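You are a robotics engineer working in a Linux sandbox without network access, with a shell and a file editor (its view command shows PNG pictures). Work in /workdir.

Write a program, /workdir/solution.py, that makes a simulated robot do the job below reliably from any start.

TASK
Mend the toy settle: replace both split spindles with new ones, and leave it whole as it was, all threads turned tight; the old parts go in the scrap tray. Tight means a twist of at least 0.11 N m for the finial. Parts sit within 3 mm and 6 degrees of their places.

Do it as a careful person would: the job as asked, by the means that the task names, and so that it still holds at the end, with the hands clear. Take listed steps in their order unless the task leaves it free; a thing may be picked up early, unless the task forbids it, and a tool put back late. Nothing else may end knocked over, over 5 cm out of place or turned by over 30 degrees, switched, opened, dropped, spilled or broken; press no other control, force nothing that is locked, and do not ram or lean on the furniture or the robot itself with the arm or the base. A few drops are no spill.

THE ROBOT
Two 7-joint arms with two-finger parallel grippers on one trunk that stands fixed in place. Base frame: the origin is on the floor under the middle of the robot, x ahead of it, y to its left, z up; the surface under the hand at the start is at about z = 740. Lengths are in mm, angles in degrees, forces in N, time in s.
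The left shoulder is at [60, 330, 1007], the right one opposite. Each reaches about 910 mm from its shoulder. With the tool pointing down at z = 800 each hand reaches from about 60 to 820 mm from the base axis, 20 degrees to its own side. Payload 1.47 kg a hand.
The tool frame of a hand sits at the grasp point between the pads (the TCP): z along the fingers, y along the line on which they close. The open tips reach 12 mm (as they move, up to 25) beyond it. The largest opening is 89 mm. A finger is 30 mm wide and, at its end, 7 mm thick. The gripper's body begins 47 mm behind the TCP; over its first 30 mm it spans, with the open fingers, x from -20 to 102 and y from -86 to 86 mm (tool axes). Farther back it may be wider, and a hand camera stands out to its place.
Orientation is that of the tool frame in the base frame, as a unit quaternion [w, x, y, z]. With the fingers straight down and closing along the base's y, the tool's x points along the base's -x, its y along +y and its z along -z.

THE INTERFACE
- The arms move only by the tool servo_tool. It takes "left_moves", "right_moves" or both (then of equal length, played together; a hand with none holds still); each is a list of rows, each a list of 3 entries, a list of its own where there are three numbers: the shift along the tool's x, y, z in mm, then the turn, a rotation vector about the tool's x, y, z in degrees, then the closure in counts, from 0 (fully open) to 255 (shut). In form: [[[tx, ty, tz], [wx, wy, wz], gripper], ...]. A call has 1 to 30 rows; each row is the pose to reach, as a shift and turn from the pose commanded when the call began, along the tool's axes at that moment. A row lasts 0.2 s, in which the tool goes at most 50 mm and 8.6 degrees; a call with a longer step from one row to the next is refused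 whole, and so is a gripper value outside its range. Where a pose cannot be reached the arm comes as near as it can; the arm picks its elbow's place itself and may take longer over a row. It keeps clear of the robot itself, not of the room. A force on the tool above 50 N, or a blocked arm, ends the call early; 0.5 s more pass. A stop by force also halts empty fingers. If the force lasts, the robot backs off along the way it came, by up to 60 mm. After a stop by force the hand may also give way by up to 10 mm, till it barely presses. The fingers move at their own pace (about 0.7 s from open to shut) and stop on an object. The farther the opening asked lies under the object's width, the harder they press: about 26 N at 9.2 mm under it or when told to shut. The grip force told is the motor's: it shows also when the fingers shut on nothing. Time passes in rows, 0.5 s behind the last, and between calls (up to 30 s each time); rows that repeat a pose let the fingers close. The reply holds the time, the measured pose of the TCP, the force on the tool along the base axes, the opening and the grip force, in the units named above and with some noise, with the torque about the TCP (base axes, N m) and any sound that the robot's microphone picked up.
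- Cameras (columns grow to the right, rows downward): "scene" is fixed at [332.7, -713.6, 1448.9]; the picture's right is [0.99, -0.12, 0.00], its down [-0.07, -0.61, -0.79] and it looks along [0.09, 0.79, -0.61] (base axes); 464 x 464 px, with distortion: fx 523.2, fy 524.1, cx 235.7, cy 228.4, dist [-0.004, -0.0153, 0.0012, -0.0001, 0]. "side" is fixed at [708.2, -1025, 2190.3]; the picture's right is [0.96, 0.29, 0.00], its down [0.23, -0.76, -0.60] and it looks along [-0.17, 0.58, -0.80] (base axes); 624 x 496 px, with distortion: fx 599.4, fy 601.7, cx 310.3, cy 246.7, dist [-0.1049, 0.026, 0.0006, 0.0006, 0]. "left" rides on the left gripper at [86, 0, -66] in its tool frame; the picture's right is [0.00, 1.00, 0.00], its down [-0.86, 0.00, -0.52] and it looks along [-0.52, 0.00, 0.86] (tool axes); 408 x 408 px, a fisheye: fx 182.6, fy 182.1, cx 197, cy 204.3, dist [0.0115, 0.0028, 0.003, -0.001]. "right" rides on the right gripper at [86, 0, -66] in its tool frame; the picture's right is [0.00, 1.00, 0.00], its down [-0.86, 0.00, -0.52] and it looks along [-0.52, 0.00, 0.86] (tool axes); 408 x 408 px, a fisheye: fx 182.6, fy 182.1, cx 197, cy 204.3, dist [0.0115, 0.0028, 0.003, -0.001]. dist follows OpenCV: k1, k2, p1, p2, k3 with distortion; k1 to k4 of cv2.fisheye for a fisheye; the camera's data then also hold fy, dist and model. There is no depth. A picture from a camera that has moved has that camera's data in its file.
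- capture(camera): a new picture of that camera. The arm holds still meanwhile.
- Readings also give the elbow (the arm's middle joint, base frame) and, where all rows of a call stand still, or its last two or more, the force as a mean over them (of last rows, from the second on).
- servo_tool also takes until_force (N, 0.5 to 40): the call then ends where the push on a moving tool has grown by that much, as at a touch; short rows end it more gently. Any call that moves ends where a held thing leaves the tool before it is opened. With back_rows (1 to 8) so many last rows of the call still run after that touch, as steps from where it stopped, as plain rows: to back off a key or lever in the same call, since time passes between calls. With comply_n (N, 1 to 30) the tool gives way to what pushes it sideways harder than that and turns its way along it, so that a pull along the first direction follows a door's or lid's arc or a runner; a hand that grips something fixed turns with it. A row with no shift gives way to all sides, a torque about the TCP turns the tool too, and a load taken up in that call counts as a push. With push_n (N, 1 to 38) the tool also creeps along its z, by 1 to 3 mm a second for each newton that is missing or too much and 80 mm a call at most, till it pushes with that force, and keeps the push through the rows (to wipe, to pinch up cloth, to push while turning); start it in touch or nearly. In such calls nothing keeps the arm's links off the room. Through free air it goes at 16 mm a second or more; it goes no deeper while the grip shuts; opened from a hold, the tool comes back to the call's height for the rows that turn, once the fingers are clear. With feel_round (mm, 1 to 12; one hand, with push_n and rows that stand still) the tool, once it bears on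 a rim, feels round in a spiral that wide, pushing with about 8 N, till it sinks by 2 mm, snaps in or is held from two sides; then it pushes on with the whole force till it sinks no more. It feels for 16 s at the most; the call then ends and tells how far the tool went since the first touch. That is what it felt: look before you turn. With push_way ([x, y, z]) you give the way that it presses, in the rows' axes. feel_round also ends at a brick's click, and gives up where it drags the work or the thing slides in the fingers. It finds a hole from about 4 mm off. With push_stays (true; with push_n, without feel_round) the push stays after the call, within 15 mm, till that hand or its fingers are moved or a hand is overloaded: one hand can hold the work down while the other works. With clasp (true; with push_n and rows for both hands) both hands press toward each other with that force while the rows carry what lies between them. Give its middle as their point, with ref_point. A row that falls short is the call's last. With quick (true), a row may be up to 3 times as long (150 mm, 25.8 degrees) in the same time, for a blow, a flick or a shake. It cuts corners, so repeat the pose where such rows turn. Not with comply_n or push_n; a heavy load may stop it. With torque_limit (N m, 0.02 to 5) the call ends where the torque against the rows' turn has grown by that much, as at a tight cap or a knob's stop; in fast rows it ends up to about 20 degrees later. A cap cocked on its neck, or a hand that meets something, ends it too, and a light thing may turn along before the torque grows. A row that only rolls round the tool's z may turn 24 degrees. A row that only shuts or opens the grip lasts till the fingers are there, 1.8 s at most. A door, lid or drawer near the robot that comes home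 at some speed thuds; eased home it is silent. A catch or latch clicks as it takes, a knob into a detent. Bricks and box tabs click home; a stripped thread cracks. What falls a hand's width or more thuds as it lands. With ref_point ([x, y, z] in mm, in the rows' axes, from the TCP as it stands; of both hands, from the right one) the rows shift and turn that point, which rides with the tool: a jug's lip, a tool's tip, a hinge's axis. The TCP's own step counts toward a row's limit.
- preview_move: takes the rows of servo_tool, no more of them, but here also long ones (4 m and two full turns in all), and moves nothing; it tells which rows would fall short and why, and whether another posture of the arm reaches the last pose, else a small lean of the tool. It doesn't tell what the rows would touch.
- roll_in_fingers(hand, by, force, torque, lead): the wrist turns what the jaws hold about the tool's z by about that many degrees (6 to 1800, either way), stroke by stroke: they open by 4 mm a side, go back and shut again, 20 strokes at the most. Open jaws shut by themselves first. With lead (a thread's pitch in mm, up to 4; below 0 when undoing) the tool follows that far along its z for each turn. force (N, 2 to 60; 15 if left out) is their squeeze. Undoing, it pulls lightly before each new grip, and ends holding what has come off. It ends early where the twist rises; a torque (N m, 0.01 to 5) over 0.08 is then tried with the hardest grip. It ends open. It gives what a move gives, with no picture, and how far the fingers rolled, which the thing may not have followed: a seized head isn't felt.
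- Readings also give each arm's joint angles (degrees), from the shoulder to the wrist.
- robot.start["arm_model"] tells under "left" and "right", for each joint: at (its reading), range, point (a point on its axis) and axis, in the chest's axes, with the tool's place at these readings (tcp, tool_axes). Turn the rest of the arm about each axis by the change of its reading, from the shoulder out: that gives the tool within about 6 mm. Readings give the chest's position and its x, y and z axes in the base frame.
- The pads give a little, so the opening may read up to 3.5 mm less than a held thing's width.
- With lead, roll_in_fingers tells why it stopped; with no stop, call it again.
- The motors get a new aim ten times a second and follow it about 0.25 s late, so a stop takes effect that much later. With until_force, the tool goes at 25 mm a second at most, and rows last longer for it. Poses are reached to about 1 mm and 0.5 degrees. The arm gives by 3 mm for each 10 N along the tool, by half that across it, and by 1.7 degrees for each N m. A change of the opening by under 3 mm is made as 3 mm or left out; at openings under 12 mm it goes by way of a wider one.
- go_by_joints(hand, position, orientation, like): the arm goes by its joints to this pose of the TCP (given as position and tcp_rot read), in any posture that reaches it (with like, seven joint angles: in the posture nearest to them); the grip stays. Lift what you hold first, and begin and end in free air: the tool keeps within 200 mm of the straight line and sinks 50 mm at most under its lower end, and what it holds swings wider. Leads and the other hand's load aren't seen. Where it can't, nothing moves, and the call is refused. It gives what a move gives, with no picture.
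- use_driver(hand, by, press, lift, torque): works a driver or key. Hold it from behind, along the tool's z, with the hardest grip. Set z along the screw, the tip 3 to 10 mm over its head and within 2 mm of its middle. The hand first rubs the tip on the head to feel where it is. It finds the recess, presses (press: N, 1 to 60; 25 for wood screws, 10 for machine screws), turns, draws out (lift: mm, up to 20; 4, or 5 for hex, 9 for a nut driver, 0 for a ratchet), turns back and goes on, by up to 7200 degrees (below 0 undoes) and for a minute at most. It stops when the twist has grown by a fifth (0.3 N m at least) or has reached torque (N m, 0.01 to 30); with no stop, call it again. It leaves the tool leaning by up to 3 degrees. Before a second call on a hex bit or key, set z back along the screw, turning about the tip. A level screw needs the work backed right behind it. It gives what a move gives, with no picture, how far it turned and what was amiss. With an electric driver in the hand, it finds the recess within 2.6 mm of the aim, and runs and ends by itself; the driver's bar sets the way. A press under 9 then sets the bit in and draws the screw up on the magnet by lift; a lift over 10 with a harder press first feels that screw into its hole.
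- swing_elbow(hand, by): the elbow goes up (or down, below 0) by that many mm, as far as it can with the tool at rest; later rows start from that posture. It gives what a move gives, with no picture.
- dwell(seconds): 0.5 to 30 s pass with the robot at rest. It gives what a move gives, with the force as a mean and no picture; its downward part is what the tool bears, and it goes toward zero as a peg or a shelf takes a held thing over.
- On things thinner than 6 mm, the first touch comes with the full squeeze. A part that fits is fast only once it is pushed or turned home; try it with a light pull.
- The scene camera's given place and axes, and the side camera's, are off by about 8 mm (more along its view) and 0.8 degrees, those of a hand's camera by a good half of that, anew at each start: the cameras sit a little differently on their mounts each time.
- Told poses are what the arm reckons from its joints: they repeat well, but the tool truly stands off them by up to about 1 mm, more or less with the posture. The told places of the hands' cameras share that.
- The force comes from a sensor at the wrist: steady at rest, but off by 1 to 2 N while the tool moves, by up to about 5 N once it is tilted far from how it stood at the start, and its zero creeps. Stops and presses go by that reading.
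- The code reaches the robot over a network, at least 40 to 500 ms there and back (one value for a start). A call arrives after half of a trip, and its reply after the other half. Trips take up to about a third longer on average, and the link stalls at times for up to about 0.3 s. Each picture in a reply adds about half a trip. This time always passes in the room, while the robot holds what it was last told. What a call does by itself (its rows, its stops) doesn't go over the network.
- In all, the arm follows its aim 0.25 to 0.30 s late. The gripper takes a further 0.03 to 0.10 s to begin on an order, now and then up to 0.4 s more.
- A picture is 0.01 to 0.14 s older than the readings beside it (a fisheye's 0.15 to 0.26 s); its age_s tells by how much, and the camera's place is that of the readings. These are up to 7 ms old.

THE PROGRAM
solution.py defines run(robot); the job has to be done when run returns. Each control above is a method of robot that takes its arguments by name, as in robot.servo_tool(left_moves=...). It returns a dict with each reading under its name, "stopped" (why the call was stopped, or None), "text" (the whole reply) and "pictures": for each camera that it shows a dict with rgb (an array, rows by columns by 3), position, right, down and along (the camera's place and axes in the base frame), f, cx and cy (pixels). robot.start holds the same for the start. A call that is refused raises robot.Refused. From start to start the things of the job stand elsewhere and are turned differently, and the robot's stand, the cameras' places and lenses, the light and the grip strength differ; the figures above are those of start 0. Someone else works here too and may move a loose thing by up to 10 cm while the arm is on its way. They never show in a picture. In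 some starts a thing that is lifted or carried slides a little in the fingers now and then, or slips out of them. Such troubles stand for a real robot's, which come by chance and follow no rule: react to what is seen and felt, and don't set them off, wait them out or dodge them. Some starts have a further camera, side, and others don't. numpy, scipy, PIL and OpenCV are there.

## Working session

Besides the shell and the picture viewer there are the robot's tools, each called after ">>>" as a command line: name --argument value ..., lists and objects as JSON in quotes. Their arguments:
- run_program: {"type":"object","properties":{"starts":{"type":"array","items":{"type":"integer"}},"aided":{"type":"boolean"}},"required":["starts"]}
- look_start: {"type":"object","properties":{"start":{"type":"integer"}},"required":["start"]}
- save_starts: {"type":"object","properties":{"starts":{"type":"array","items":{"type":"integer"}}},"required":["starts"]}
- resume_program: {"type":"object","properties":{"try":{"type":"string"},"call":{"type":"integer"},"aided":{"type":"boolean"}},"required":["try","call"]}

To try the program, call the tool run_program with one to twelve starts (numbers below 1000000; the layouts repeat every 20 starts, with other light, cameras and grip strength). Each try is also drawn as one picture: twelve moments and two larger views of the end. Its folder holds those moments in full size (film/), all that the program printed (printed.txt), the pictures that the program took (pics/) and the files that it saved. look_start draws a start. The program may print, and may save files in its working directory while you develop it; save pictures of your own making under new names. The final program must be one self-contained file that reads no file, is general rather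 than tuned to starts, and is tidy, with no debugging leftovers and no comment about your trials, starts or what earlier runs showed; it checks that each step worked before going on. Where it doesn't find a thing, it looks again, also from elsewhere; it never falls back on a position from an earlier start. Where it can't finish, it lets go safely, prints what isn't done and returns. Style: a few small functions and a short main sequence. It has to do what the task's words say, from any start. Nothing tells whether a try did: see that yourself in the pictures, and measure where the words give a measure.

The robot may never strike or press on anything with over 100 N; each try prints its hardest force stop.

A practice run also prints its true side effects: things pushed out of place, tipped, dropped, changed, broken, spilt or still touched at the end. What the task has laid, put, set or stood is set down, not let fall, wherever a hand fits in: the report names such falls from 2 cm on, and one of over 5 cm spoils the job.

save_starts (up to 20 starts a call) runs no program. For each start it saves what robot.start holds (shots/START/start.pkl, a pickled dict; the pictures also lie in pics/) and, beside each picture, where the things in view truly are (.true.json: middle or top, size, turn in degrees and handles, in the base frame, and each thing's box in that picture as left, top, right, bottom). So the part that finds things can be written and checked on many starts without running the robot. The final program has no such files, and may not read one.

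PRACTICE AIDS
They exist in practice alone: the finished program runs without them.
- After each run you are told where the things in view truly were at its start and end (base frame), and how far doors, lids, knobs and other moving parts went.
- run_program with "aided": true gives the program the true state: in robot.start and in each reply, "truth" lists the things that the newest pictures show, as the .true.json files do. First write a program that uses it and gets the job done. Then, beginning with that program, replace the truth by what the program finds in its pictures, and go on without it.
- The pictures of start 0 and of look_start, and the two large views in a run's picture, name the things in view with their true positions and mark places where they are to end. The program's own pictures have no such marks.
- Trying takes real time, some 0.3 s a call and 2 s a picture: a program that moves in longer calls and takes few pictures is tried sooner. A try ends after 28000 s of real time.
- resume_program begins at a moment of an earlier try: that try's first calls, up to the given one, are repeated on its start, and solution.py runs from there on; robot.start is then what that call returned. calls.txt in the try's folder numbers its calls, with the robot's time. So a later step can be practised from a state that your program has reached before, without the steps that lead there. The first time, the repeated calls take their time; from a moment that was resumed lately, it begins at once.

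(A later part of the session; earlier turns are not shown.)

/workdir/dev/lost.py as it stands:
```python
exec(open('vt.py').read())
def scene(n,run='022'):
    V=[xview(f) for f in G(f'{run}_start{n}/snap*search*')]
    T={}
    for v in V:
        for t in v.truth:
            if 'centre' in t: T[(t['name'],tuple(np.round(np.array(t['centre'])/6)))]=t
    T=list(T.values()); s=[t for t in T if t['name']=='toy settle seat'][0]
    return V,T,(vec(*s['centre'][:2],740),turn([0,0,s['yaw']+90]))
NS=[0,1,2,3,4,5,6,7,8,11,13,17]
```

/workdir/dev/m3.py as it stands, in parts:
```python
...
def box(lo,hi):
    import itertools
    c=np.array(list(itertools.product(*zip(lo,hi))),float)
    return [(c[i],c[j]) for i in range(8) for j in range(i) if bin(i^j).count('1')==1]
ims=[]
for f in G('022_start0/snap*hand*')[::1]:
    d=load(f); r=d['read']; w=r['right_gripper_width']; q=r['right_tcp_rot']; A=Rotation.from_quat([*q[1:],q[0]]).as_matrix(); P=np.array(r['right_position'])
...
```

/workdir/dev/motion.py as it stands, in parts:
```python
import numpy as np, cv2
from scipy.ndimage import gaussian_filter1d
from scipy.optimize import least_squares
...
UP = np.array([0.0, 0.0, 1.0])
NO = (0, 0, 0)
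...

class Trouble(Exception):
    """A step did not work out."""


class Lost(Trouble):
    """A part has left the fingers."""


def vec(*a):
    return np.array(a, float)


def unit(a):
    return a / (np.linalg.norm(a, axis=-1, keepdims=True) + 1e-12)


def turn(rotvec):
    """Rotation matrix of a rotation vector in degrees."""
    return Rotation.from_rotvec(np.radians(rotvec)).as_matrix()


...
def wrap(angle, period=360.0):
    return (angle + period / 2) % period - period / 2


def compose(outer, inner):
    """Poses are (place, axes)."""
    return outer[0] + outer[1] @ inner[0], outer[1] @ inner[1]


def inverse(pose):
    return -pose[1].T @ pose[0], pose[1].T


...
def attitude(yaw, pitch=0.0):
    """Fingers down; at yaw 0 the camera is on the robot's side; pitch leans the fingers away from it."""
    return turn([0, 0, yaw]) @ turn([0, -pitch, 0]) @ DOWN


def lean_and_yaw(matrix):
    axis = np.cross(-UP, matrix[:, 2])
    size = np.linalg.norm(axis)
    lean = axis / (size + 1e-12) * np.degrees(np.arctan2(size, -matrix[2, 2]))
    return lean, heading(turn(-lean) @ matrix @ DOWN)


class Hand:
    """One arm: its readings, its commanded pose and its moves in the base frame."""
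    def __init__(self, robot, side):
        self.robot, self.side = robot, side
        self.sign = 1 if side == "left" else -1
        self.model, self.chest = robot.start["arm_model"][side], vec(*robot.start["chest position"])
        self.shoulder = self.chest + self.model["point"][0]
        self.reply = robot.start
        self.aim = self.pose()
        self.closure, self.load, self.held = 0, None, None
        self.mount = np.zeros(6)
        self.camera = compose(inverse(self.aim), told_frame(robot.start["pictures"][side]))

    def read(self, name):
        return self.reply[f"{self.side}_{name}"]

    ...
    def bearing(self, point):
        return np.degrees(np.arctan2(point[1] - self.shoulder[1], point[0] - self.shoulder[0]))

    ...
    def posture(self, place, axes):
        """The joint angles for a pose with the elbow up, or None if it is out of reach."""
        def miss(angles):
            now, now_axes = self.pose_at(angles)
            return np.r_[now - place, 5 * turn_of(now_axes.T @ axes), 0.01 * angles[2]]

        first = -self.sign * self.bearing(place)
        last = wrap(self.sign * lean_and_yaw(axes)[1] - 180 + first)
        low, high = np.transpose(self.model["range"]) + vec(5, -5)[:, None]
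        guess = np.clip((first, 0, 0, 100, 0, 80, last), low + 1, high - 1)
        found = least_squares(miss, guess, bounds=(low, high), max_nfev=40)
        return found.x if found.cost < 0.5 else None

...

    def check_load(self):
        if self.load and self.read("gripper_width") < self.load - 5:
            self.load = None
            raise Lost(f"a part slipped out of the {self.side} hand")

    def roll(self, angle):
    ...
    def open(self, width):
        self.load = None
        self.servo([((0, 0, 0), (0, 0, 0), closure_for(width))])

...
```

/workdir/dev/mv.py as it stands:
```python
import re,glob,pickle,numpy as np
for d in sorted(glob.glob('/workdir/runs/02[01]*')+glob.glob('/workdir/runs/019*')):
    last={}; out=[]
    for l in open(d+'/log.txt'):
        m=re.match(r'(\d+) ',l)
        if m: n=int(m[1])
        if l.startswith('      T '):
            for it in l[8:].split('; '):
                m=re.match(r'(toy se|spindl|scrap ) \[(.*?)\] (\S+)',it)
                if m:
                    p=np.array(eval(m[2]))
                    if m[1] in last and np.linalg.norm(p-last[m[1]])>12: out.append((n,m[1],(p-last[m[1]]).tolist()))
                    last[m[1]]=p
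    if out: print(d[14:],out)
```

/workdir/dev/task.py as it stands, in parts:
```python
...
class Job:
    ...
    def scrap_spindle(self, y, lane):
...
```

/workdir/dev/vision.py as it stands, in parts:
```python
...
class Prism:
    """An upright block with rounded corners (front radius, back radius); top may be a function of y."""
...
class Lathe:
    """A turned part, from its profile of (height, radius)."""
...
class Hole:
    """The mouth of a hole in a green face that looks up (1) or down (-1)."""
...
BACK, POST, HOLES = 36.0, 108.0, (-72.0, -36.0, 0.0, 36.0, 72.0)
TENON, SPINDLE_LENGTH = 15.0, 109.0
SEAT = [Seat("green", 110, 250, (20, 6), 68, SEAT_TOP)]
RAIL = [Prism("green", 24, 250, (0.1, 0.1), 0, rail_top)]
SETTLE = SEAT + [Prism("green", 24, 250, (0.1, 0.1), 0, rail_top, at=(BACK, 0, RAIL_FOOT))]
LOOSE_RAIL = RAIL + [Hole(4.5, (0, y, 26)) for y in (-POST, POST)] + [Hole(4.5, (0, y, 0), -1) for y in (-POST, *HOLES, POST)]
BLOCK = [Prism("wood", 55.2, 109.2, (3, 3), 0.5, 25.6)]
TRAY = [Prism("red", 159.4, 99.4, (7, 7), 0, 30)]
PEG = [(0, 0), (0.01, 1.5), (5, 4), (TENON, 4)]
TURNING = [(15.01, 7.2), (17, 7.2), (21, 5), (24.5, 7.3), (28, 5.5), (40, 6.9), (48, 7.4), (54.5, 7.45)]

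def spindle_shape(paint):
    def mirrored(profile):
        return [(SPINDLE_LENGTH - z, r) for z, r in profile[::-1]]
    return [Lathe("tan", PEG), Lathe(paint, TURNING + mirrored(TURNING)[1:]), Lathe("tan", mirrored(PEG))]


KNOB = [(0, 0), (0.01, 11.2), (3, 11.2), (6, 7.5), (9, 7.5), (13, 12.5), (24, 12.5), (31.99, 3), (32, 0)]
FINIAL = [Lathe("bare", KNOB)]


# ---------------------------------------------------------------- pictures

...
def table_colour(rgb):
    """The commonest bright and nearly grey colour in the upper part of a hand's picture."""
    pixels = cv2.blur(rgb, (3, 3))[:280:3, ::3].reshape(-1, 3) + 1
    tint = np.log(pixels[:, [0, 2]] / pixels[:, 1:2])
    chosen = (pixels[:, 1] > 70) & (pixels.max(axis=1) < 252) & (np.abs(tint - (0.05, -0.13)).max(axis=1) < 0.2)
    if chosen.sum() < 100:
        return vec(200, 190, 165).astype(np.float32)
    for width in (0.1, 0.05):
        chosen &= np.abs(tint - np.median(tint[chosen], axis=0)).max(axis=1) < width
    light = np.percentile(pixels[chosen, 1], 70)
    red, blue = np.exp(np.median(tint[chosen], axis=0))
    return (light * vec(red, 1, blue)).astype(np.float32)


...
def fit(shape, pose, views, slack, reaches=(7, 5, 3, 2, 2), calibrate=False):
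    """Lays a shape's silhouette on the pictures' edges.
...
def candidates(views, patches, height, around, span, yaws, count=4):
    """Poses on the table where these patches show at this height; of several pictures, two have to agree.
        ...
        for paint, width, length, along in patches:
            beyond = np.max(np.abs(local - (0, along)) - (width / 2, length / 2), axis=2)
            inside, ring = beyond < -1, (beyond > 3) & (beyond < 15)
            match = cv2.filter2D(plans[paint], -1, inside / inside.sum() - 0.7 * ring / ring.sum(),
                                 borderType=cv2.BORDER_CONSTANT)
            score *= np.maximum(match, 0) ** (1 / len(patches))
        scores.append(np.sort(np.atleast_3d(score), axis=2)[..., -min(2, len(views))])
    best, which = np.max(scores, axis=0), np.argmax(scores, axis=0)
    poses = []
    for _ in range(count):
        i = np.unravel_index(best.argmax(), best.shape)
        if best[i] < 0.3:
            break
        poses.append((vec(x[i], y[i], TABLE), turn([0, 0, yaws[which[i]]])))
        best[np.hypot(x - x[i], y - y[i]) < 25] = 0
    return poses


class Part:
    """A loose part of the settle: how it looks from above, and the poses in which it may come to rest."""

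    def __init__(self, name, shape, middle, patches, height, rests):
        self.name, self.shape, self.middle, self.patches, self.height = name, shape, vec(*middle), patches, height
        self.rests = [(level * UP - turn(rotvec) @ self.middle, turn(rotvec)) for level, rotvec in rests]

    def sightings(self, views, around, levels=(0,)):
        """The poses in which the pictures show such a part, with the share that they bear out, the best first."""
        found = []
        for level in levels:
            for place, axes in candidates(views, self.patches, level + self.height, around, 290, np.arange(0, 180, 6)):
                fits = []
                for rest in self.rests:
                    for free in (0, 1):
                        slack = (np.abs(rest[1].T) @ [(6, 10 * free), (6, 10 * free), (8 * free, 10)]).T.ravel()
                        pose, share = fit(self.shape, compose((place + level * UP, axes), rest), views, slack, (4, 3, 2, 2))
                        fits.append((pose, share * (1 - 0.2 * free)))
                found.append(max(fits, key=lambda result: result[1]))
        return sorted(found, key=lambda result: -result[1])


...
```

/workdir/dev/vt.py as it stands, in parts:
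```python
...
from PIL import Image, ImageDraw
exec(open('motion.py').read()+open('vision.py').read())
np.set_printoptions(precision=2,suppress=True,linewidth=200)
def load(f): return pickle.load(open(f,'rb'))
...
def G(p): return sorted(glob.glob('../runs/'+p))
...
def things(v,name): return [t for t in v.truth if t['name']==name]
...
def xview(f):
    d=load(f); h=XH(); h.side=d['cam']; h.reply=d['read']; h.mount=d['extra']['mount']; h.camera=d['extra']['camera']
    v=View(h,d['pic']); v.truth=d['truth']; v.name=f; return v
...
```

```bash
cd /workdir/dev; export OMP_NUM_THREADS=1; sed -i "s#glob.glob('/workdir/runs/02\[01\]\*')+glob.glob('/workdir/runs/019\*')#glob.glob('/workdir/runs/01[0-8]*')#" mv.py; python3 mv.py
cp motion.py motion_v4pre.py; cp vision.py vision_v4pre.py
python3 - <<'E'
import re
m=open('motion.py').read()
m=m.replace('''class Trouble(Exception):
    """A step did not work out."""


class Lost(Trouble):
    """A part has left the fingers."""
''','''class Trouble(Exception):
    """A step did not work out; astray is the part that has to be looked for, if any."""

    def __init__(self, message, astray=None):
        super().__init__(message)
        self.astray = astray
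''')
m=m.replace("self.closure, self.load, self.held = 0, None, None","self.closure, self.load, self.width, self.held = 0, None, 0.0, None")
m=m.replace('''    def check_load(self):
        if self.load and self.read("gripper_width") < self.load - 5:
            self.load = None
            raise Lost(f"a part slipped out of the {self.side} hand")
''','''    def hold(self, part, pose):
        """Notes that the fingers have this part, which is at this pose now."""
        self.load, self.width, self.held = part, self.read("gripper_width"), compose(inverse(self.pose()), pose)

    def check_load(self):
        if self.load and self.read("gripper_width") < 0.65 * self.width:
            part, self.load = self.load, None
            raise Trouble(f"the {part.name} slipped out of the {self.side} hand", part)
''')
m=m.replace("import numpy as np, cv2\n","import itertools\n\nimport cv2\nimport numpy as np\n")
open('motion.py','w').write(m)

v=open('vision.py').read()
v=v.replace('''RAIL = [Prism("green", 24, 250, (0.1, 0.1), 0, rail_top)]
''','')
v=v.replace('''LOOSE_RAIL = RAIL + [Hole(4.5, (0, y, 26)) for y in (-POST, POST)] + [Hole(4.5, (0, y, 0), -1) for y in (-POST, *HOLES, POST)]
''','''LOOSE_RAIL = ([Prism("green", 24, 250, (0.1, 0.1), 0, rail_top)] + [Hole(4.5, (0, y, 26)) for y in (-POST, POST)]
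              + [Hole(4.5, (0, y, 0), -1) for y in (-POST, *HOLES, POST)])
''')
v=v.replace('''(7, 7), 0, 30)]
''','''(7, 7), 0, 30)]
KNOB = [Lathe("bare", [(0, 0), (0.01, 11.2), (3, 11.2), (6, 7.5), (9, 7.5), (13, 12.5), (24, 12.5), (31.99, 3), (32, 0)])]
''')
v=v.replace('''

KNOB = [(0, 0), (0.01, 11.2), (3, 11.2), (6, 7.5), (9, 7.5), (13, 12.5), (24, 12.5), (31.99, 3), (32, 0)]
FINIAL = [Lathe("bare", KNOB)]
''','')
v=v[:v.index('class Part:')]+'''# ---------------------------------------------------------------- loose parts

class Part:
    """A loose part of the settle.

    rests are the ways in which it may lie, lengthwise along y: (height of its middle, turn); patches are what shows
    of it from above; holds are places along it for the fingers, the best first.
    """

    def __init__(self, name, shape, middle, length, rests, patches, width, opening, holds=(0,)):
        self.name, self.shape, self.middle, self.length = name, shape, vec(*middle), vec(*length)
        self.rests = [(level * UP - turn(rotvec) @ self.middle, turn(rotvec)) for level, rotvec in rests]
        self.patches, self.height, self.width, self.opening, self.holds = patches, rests[0][0], width, opening, holds

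    def sightings(self, views, around, level=0.0, span=340):
        """The poses in which the pictures show such a part, the likeliest first."""
        found = []
        for place, axes in candidates(views, self.patches, level + self.height, around, span, np.arange(-90, 90, 6)):
            fits = []
            for rest, leaning in itertools.product(self.rests, (0, 1)):
                slack = (np.abs(rest[1].T) @ [(6, 10 * leaning), (6, 10 * leaning), (8 * leaning, 10)]).T.ravel()
                pose, share = fit(self.shape, compose((place + level * UP, axes), rest), views, slack, (4, 3, 2, 2))
                fits.append((share * (1 - 0.2 * leaning), pose))
            found.append(max(fits, key=first))
        return [pose for share, pose in sorted(found, key=first, reverse=True) if share > 0.22]

    def lying(self, pose):
        """A frame at the part's middle, with y along it and z upward."""
        along = pose[1] @ self.length
        across = unit(np.cross(along, UP))
        return pose[0] + pose[1] @ self.middle, np.c_[across, along, np.cross(across, along)]

    def grips(self):
        """The tool's poses in that frame for taking the part from above, and how awkward each is (0: square)."""
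        for yaw, along, pitch, roll in itertools.product((90, 270), self.holds, (0, 12, -20, -40), (0, -12, 12)):
            axes = turn([0, roll, 0]) @ attitude(yaw, pitch)
            tips = along * attitude(yaw)[:, 0] + ((self.opening / 2 + 7) * np.sin(np.radians(abs(roll))) - 6.5) * UP
            awkward = abs(pitch) / 15 + abs(roll) / 4 + (along != self.holds[0]) * (2 + abs(along) / 50)
            yield awkward, (tips - axes @ (15 * np.sign(pitch), 0, 24.5), axes)


def spindle(name, body, edge, hold):
    patches = [(body, 14, 76, 0), ("tan", 9, 15, -46), ("tan", 9, 15, 46)]
    return Part(name, spindle_shape(edge), (0, 0, SPINDLE_LENGTH / 2), UP, [(7.4, (-90, 0, 0))], patches, 14.7, 26,
                (hold, 20 - hold, -20, 36, -36))


OLD_SPINDLE = spindle("split spindle", "brown", "tan", 0)
NEW_SPINDLE = spindle("new spindle", "cream", "cream", 20)
RAIL = Part("rail", LOOSE_RAIL, (0, 0, 20), (0, 1, 0), [(20, NO), (12, (0, 90, 0)), (12, (0, -90, 0)), (20, (0, 180, 0))],
            [("green", 30, 250, 0)], 24, 56, (30, 0, -30, 70, -70, 105, -105))
FINIAL = Part("finial", KNOB, (0, 0, 16), (0, 1, 0), [(16, NO)], [("cream", 24, 24, 0)], 25, 45)


def gripper_points(opening):
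    """Points that fill the gripper and the wrist, in the tool's frame; the first 512 are the fingertips."""
    boxes = ((-15, 15, opening / 2 + 7, -15, 24), (-18, 18, opening / 2 + 20, -47, -15),
             (-20, 20, 54 + 0.36 * opening, -77, -47), (-54, 38, 52, -170, -75), (38, 108, 16, -98, -55),
             (-42, 42, 42, -290, -170))
    return np.vstack([np.mgrid[x0:x1:8j, -y:y:8j, z0:z1:8j].reshape(3, -1).T for x0, x1, y, z0, z1 in boxes])
'''
v=v.replace('''    return (light * vec(red, 1, blue)).astype(np.float32)
''','''    return (light * vec(red, 1, blue)).astype(np.float32)
''')
open('vision.py','w').write(v)
m=open('motion.py').read()
m=m.replace('''def unit(a):''','''def first(items):
    return items[0]


def unit(a):''').replace('''        first = -self.sign * self.bearing(place)
        last = wrap(self.sign * lean_and_yaw(axes)[1] - 180 + first)''','''        shoulder = -self.sign * self.bearing(place)
        wrist = wrap(self.sign * lean_and_yaw(axes)[1] - 180 + shoulder)''').replace("np.clip((first, 0, 0, 100, 0, 80, last)","np.clip((shoulder, 0, 0, 100, 0, 80, wrist)")
open('motion.py','w').write(m)
E
cat > ho.py <<'E'
exec(open('vt.py').read())
class R: start=load('../shots/0/start.pkl')
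L,Rt=Hand(R,'left'),Hand(R,'right')
f=lambda q: None if q is None else q.round(0).astype(int).tolist()
for seat in ((410,40),(510,140),(410,140),(510,40)):
    p=vec(*seat,740)+(-150,0,150)
    print(seat,[f(Rt.posture(p,turn([45,0,0])@attitude(y))) for y in (90,0,180)])
    print('     ',[f(L.posture(p+(0,20,20),turn([-45,0,0])@attitude(y))) for y in (0,180)])
E
python3 ho.py
cat > tr.py <<'E'
exec(open('vt.py').read())
from multiprocessing import Pool
_f=fit
def one(f):
    v=xview(f); t=things(v,'scrap tray')
    if not t: return
    c=vec(*t[0]['centre'][:2],740); true=[vec(*s['centre']) for s in things(v,'split spindle') if np.linalg.norm((vec(*s['centre'])-c)[:2])<60]
    S=OLD_SPINDLE.sightings([v],c,5.5,60)
    mids=[OLD_SPINDLE.lying(p)[0] for p in S]
    sh=[round(fit(OLD_SPINDLE.shape,p,[v],(1,1,1,1,1,1),(2,))[1],2) for p in S]
    return f[8:24],len(true),len(S),sh,[round(min([np.linalg.norm(m-x) for x in true]+[99]),1) for m in mids]
fs=[f for f in G('02[01]*/snap_*scrap_spindle.pkl') if load(f)['read']['right_position'][2]>1000]
with Pool(2) as P: R=[r for r in P.map(one,fs) if r]
print(len(R))
for r in R: print(*r,'' if r[1]==r[2] else '<<<<')
E
python3 tr.py
```

```text
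011_start4 [(378, 'toy se', [-139, -2, -47])]
(410, 40) [[59, -14, 0, 155, 93, 21, 64], [122, -34, -64, 163, 41, -7, -170], [59, -14, 0, 155, 93, 21, -26]]
      [[71, -46, -34, 175, 33, 18, -170], [41, -38, 0, 170, 68, 35, -13]]
(510, 140) [[54, 10, 0, 128, 84, 25, 70], [-17, 29, 75, 135, 37, 1, -170], [54, 10, 0, 128, 84, 25, -20]]
      [[69, -50, -66, 161, 0, 35, -170], [6, -22, 0, 157, 57, 57, -32]]
(410, 140) [[68, 2, 0, 137, 98, 16, 65], [161, -29, -90, 145, 47, -12, -170], [68, 2, 0, 137, 98, 16, -25]]
      [None, [-11, -53, 16, 174, 62, 74, -29]]
(510, 40) [[43, -2, 0, 142, 81, 31, 64], [129, -33, -84, 149, 27, 5, -170], [43, -2, 0, 142, 81, 31, -26]]
      [[91, -39, -65, 158, 17, 19, -170], [27, -16, 0, 153, 68, 43, -25]]
33
020_start27/snap 1 1 [np.float64(0.73)] [np.float64(1.7)] 
020_start28/snap 1 1 [np.float64(0.93)] [np.float64(1.1)] 
020_start28/snap 2 2 [np.float64(0.85), np.float64(0.79)] [np.float64(0.6), np.float64(1.1)] 
020_start36/snap 1 2 [np.float64(0.82), np.float64(0.39)] [np.float64(1.5), np.float64(33.0)] <<<<
020_start36/snap 2 4 [np.float64(0.76), np.float64(0.75), np.float64(0.36), np.float64(0.26)] [np.float64(1.6), np.float64(1.4), np.float64(39.4), np.float64(41.3)] <<<<
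020_start38/snap 1 1 [np.float64(0.81)] [np.float64(0.8)] 
020_start38/snap 2 2 [np.float64(0.93), np.float64(0.8)] [np.float64(1.4), np.float64(1.1)] 
020_start41/snap 1 1 [np.float64(0.81)] [np.float64(1.0)] 
020_start41/snap 2 2 [np.float64(0.72), np.float64(0.63)] [np.float64(1.4), np.float64(1.2)] 
020_start42/snap 1 1 [np.float64(0.78)] [np.float64(0.7)] 
020_start42/snap 2 2 [np.float64(0.7), np.float64(0.69)] [np.float64(1.0), np.float64(1.3)] 
020_start44/snap 1 1 [np.float64(0.59)] [np.float64(0.4)] 
020_start44/snap 2 2 [np.float64(0.69), np.float64(0.62)] [np.float64(1.0), np.float64(0.7)] 
021_start27/snap 1 1 [np.float64(0.78)] [np.float64(1.9)] 
021_start27/snap 2 4 [np.float64(0.69), np.float64(0.66), np.float64(0.34), np.float64(0.33)] [np.float64(1.1), np.float64(1.7), np.float64(34.7), np.float64(35.1)] <<<<
021_start36/snap 1 2 [np.float64(0.79), np.float64(0.4)] [np.float64(0.9), np.float64(38.4)] <<<<
021_start36/snap 2 4 [np.float64(0.76), np.float64(0.72), np.float64(0.32), np.float64(0.34)] [np.float64(0.6), np.float64(1.1), np.float64(35.8), np.float64(41.0)] <<<<
021_start37/snap 1 2 [np.float64(0.78), np.float64(0.43)] [np.float64(1.3), np.float64(36.7)] <<<<
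021_start37/snap 2 4 [np.float64(0.86), np.float64(0.81), np.float64(0.39), np.float64(0.38)] [np.float64(1.0), np.float64(1.6), np.float64(32.2), np.float64(37.0)] <<<<
021_start40/snap 1 2 [np.float64(0.89), np.float64(0.37)] [np.float64(0.8), np.float64(38.9)] <<<<
021_start40/snap 2 4 [np.float64(0.83), np.float64(0.64), np.float64(0.33), np.float64(0.26)] [np.float64(1.0), np.float64(0.7), np.float64(45.7), np.float64(36.7)] <<<<
021_start43/snap 1 2 [np.float64(0.79), np.float64(0.27)] [np.float64(0.7), np.float64(44.0)] <<<<
021_start43/snap 2 4 [np.float64(0.81), np.float64(0.68), np.float64(0.36), np.float64(0.32)] [np.float64(0.2), np.float64(0.8), np.float64(36.7), np.float64(41.7)] <<<<
021_start45/snap 1 1 [np.float64(0.86)] [np.float64(0.3)] 
021_start45/snap 2 4 [np.float64(0.79), np.float64(0.77), np.float64(0.36), np.float64(0.31)] [np.float64(0.4), np.float64(0.4), np.float64(36.1), np.float64(39.9)] <<<<
021_start46/snap 1 2 [np.float64(0.7), np.float64(0.37)] [np.float64(1.8), np.float64(35.9)] <<<<
021_start46/snap 2 4 [np.float64(0.83), np.float64(0.53), np.float64(0.39), np.float64(0.33)] [np.float64(1.8), np.float64(1.5), np.float64(34.8), np.float64(38.9)] <<<<
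021_start47/snap 1 1 [np.float64(0.79)] [np.float64(0.8)] 
021_start47/snap 2 2 [np.float64(0.7), np.float64(0.66)] [np.float64(0.8), np.float64(1.4)] 
021_start48/snap 1 1 [np.float64(0.75)] [np.float64(1.8)] 
021_start48/snap 2 2 [np.float64(0.85), np.float64(0.72)] [np.float64(1.0), np.float64(1.9)] 
021_start49/snap 1 1 [np.float64(0.85)] [np.float64(0.9)] 
021_start49/snap 2 2 [np.float64(0.83), np.float64(0.7)] [np.float64(1.2), np.float64(0.5)] 
```

```bash
cd /workdir/dev; export OMP_NUM_THREADS=1
python3 - <<'E'
v=open('vision.py').read()
v=v.replace('''        found = []
        for place, axes in candidates(views, self.patches, level + self.height, around, span, np.arange(-90, 90, 6)):
''','''        found = []
        for place, axes in candidates(views, self.patches, level + self.height, around, span, np.arange(-90, 90, 6), 8):
''').replace('''        return [pose for share, pose in sorted(found, key=first, reverse=True) if share > 0.22]
''','''        poses = []
        for share, pose in sorted(found, key=first, reverse=True):
            if share > 0.22 and not any(self.overlap(pose, other) for other in poses):
                poses.append(pose)
        return poses

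    def overlap(self, pose, other):
        apart, turned = compose(inverse(self.lying(pose)), self.lying(other))
        return abs(apart[0]) < 8 and abs(apart[1]) < 70 and abs(turned[1, 1]) > 0.98
''')
open('vision.py','w').write(v)
E
cat > ho.py <<'E'
exec(open('vt.py').read())
class R: start=load('../shots/0/start.pkl')
L,Rt=Hand(R,'left'),Hand(R,'right')
f=lambda q: None if q is None else q.round(0).astype(int).tolist()
for seat in ((410,40),(510,140),(410,140),(510,40)):
    p=vec(*seat,740)+(-150,0,190)
    print(seat,[f(Rt.posture(p,attitude(110,a))) for a in (0,30,60,90)])
    print('     ',[f(L.posture(p+(0,0,20),attitude(y))) for y in (20,200)])
E
python3 ho.py; python3 tr.py | grep '<<'
cat > m8.py <<'E'
exec(open('lost.py').read())
import sys
from multiprocessing import Pool
def one(a):
    kind,n=a
    part,name={'n':(NEW_SPINDLE,'cream spindle'),'o':(OLD_SPINDLE,'split spindle'),'r':(RAIL,'crest rail'),'f':(FINIAL,'finial')}[kind]
    V,T,S=scene(n); V=[V[i] for i in (0,2,3,5,7,9)]; t0=time.time()
    C=part.sightings(V,S[0],88,100) if kind=='f' else part.sightings(V,S[0])
    tr=[t for t in T if t['name']==name and (t['tilt']>30 or kind in'rf')]
    out=f"{kind} {n} true {[((vec(*t['centre'])-S[0]).astype(int).tolist(),t['tilt']) for t in tr]} {time.time()-t0:.1f}s  ->"
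    for pose in C:
        c=part.lying(pose)[0]; sh=fit(part.shape,pose,V,(1,1,1,1,1,1),(2,))[1]
        e=min([vec(*t['centre'])-c for t in tr],key=np.linalg.norm) if tr else vec(99,99,99)
        out+=f" [{sh:.2f} ok {np.linalg.norm(e):.1f}]" if np.linalg.norm(e)<8 else f" [{sh:.2f} FALSE {(c-S[0]).round(0)}]"
    return out
with Pool(2) as P:
    for o in P.map(one,[(k,n) for k in sys.argv[1] for n in NS]): print(o)
E
python3 m8.py norf
```

```text
(410, 40) [[62, -7, 0, 131, 0, 56, 132], [53, -16, 0, 146, 41, 40, 93], [39, -12, 0, 151, 82, 56, 49], [27, 8, 0, 151, 96, 88, 21]]
      [[55, -22, 0, 141, 0, 60, -105], [55, -22, 0, 141, 0, 60, 75]]
(510, 140) [[57, 18, 0, 99, 0, 62, 127], [50, 10, 0, 117, 39, 44, 94], [41, 12, 0, 123, 81, 55, 53], [33, 25, 0, 124, 101, 83, 30]]
      [[32, -21, 0, 141, 0, 60, -128], [32, -21, 0, 141, 0, 60, 52]]
(410, 140) [[67, 10, 0, 111, 0, 59, 137], [61, 0, 0, 131, 40, 36, 101], [52, 1, 0, 137, 91, 47, 50], [42, 15, 0, 140, 110, 81, 24]]
      [[44, -39, 0, 153, 0, 66, -116], [44, -39, 0, 153, 0, 66, 64]]
(510, 40) [[51, 3, 0, 119, 0, 57, 121], [41, -2, 0, 131, 40, 47, 84], [29, 3, 0, 135, 75, 63, 49], [29, 20, -10, 133, 91, 93, 27]]
      [[44, -9, 0, 129, 0, 59, -116], [44, -9, 0, 129, 0, 59, 64]]
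n 0 true [([96, 20, 8], 90), ([82, -115, 8], 90)] 7.9s  -> [0.47 ok 1.2] [0.29 ok 0.9]
n 1 true [([70, -111, 8], 90)] 7.7s  -> [0.35 ok 0.6]
n 2 true [([91, 43, 8], 90)] 8.0s  -> [0.44 ok 0.7]
n 3 true [([182, 93, 8], 90), ([82, -54, 8], 90)] 8.1s  -> [0.44 ok 0.9]
n 4 true [([38, 151, 8], 90), ([97, 24, 8], 90)] 8.2s  -> [0.42 ok 0.8] [0.35 ok 1.1]
n 5 true [([-79, -48, 8], 90), ([65, -40, 8], 90)] 8.5s  -> [0.32 ok 1.0]
n 6 true [([85, 43, 8], 90), ([81, -89, 8], 90)] 8.1s  -> [0.36 ok 1.5] [0.31 ok 1.1]
n 7 true [([86, 21, 8], 90), ([-40, 70, 8], 90)] 7.8s  -> [0.39 ok 0.8]
n 8 true [([82, -25, 8], 90)] 8.2s  -> [0.32 ok 0.8]
n 11 true [([119, 107, 8], 90), ([84, 22, 8], 90)] 9.8s  -> [0.54 ok 2.0] [0.36 ok 1.2]
n 13 true [([52, 96, 18], 106)] 8.2s  ->
n 17 true [([94, 107, 8], 90), ([88, -105, 8], 90)] 8.7s  -> [0.46 ok 0.8] [0.31 ok 0.7]
o 0 true [([-56, -223, 8], 90), ([-45, -174, 8], 90)] 8.9s  -> [0.70 ok 0.6] [0.39 ok 7.3] [0.30 FALSE [102. 226.  23.]] [0.24 FALSE [131. 309.   7.]]
o 1 true [([-10, -177, 8], 90), ([103, -253, 13], 90)] 9.3s  -> [0.49 ok 0.7] [0.27 ok 6.1]
o 2 true [([157, -53, 8], 90), ([-9, -171, 8], 90)] 8.2s  -> [0.91 ok 1.0] [0.49 ok 0.9]
o 3 true [([-161, -80, 8], 90), ([-12, -190, 8], 90)] 7.3s  -> [0.91 ok 1.2] [0.53 ok 0.8]
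o 4 true [([37, -237, 20], 72), ([-1, -192, 8], 90)] 7.4s  -> [0.53 ok 0.8] [0.64 ok 0.9]
o 5 true [([116, 56, 8], 90), ([189, -62, 8], 90)] 8.0s  -> [0.89 ok 1.1] [0.57 ok 0.9] [0.34 FALSE [137. 209.  23.]]
o 6 true [([-14, -191, 8], 90), ([100, -251, 13], 90)] 8.8s  -> [0.59 ok 6.0] [0.59 ok 1.7] [0.31 FALSE [154. 314.   7.]] [0.25 FALSE [200. 358.   7.]]
o 7 true [([42, -58, 95], 90), ([103, -72, 8], 90)] 9.2s  -> [0.65 ok 0.7] [0.33 FALSE [152. 314.   7.]] [0.26 FALSE [198. 362.   7.]] [0.24 FALSE [133. 358.   7.]]
o 8 true [([-6, -179, 8], 90), ([103, -286, 28], 113)] 7.9s  -> [0.47 ok 0.7] [0.57 ok 1.5] [0.26 FALSE [136. 358.   7.]]
o 11 true [([-2, 73, 8], 90)] 7.5s  ->
o 13 true [([80, 55, 7], 90), ([-13, -179, 8], 90)] 7.4s  -> [0.45 ok 0.5] [0.40 ok 0.8] [0.32 FALSE [144. 213.  23.]]
o 17 true [([46, -217, 8], 90), ([-15, -295, 8], 90)] 7.5s  -> [0.69 ok 2.4] [0.58 ok 1.5] [0.25 FALSE [135. 357.   7.]]
r 0 true [([-184, -9, 20], 0)] 10.2s  -> [0.67 ok 1.3] [0.29 FALSE [-189.   71.    5.]]
r 1 true [([-104, -40, 20], 0)] 9.1s  -> [0.58 ok 0.6]
r 2 true [([-148, -49, 20], 0)] 11.3s  -> [0.74 ok 0.6]
r 3 true [([-15, 5, 108], 177)] 10.2s  ->
r 4 true [([-105, -38, 20], 0)] 10.0s  -> [0.62 ok 0.6]
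r 5 true [([-115, -43, 20], 0)] 10.0s  -> [0.58 ok 0.9]
r 6 true [([-141, -19, 12], 90)] 9.4s  -> [0.75 ok 2.0]
r 7 true [([-140, -68, 20], 0)] 9.2s  -> [0.74 ok 1.2] [0.28 FALSE [-145.   10.   13.]]
r 8 true [([-309, -68, -682], 90)] 10.6s  ->
r 11 true [([6, -10, 110], 126)] 10.5s  ->
r 13 true [([1, -7, 100], 90)] 9.6s  ->
r 17 true [([-173, -2, -708], 165)] 10.4s  -> [0.28 FALSE [301. -10.  40.]]
f 0 true [([12, 93, 104], 0), ([-24, -91, 104], 0)] 1.1s  -> [0.59 ok 0.5] [0.51 ok 1.8]
f 1 true [([-140, 106, 16], 180), ([-33, -91, 104], 0)] 0.9s  -> [0.56 ok 0.6]
f 2 true [([-32, 91, 104], 0), ([-89, -137, 15], 144)] 1.0s  -> [0.66 ok 0.7]
f 3 true [([-67, 120, 13], 90), ([-343, -147, 12], 90)] 1.0s  ->
f 4 true [([-32, 92, 104], 0), ([-32, -91, 104], 0)] 1.0s  -> [0.65 ok 0.6] [0.65 ok 0.2]
f 5 true [([-32, 92, 104], 0), ([-32, -93, 104], 0)] 1.2s  -> [0.66 ok 0.2] [0.62 ok 1.0]
f 6 true [([-30, 91, 104], 0), ([16, -87, 104], 0)] 1.0s  -> [0.65 ok 1.7] [0.56 ok 1.2]
f 7 true [([-32, 92, 104], 0), ([-4, -97, 104], 0)] 1.1s  -> [0.57 ok 1.2] [0.57 ok 0.8]
f 8 true [([340, 449, -727], 90), ([-32, -91, 104], 0)] 1.0s  -> [0.53 ok 0.4]
f 11 true [([-11, 101, 104], 0), ([-40, -91, 104], 0)] 1.1s  -> [0.39 ok 0.2] [0.28 ok 0.7]
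f 13 true [([-37, 92, 104], 0), ([-43, -92, 104], 0)] 1.0s  -> [0.50 ok 0.5] [0.27 ok 1.2]
f 17 true [([-33, 91, 104], 0), ([-33, -92, 104], 0)] 1.2s  -> [0.58 ok 0.2] [0.44 ok 1.1]
```

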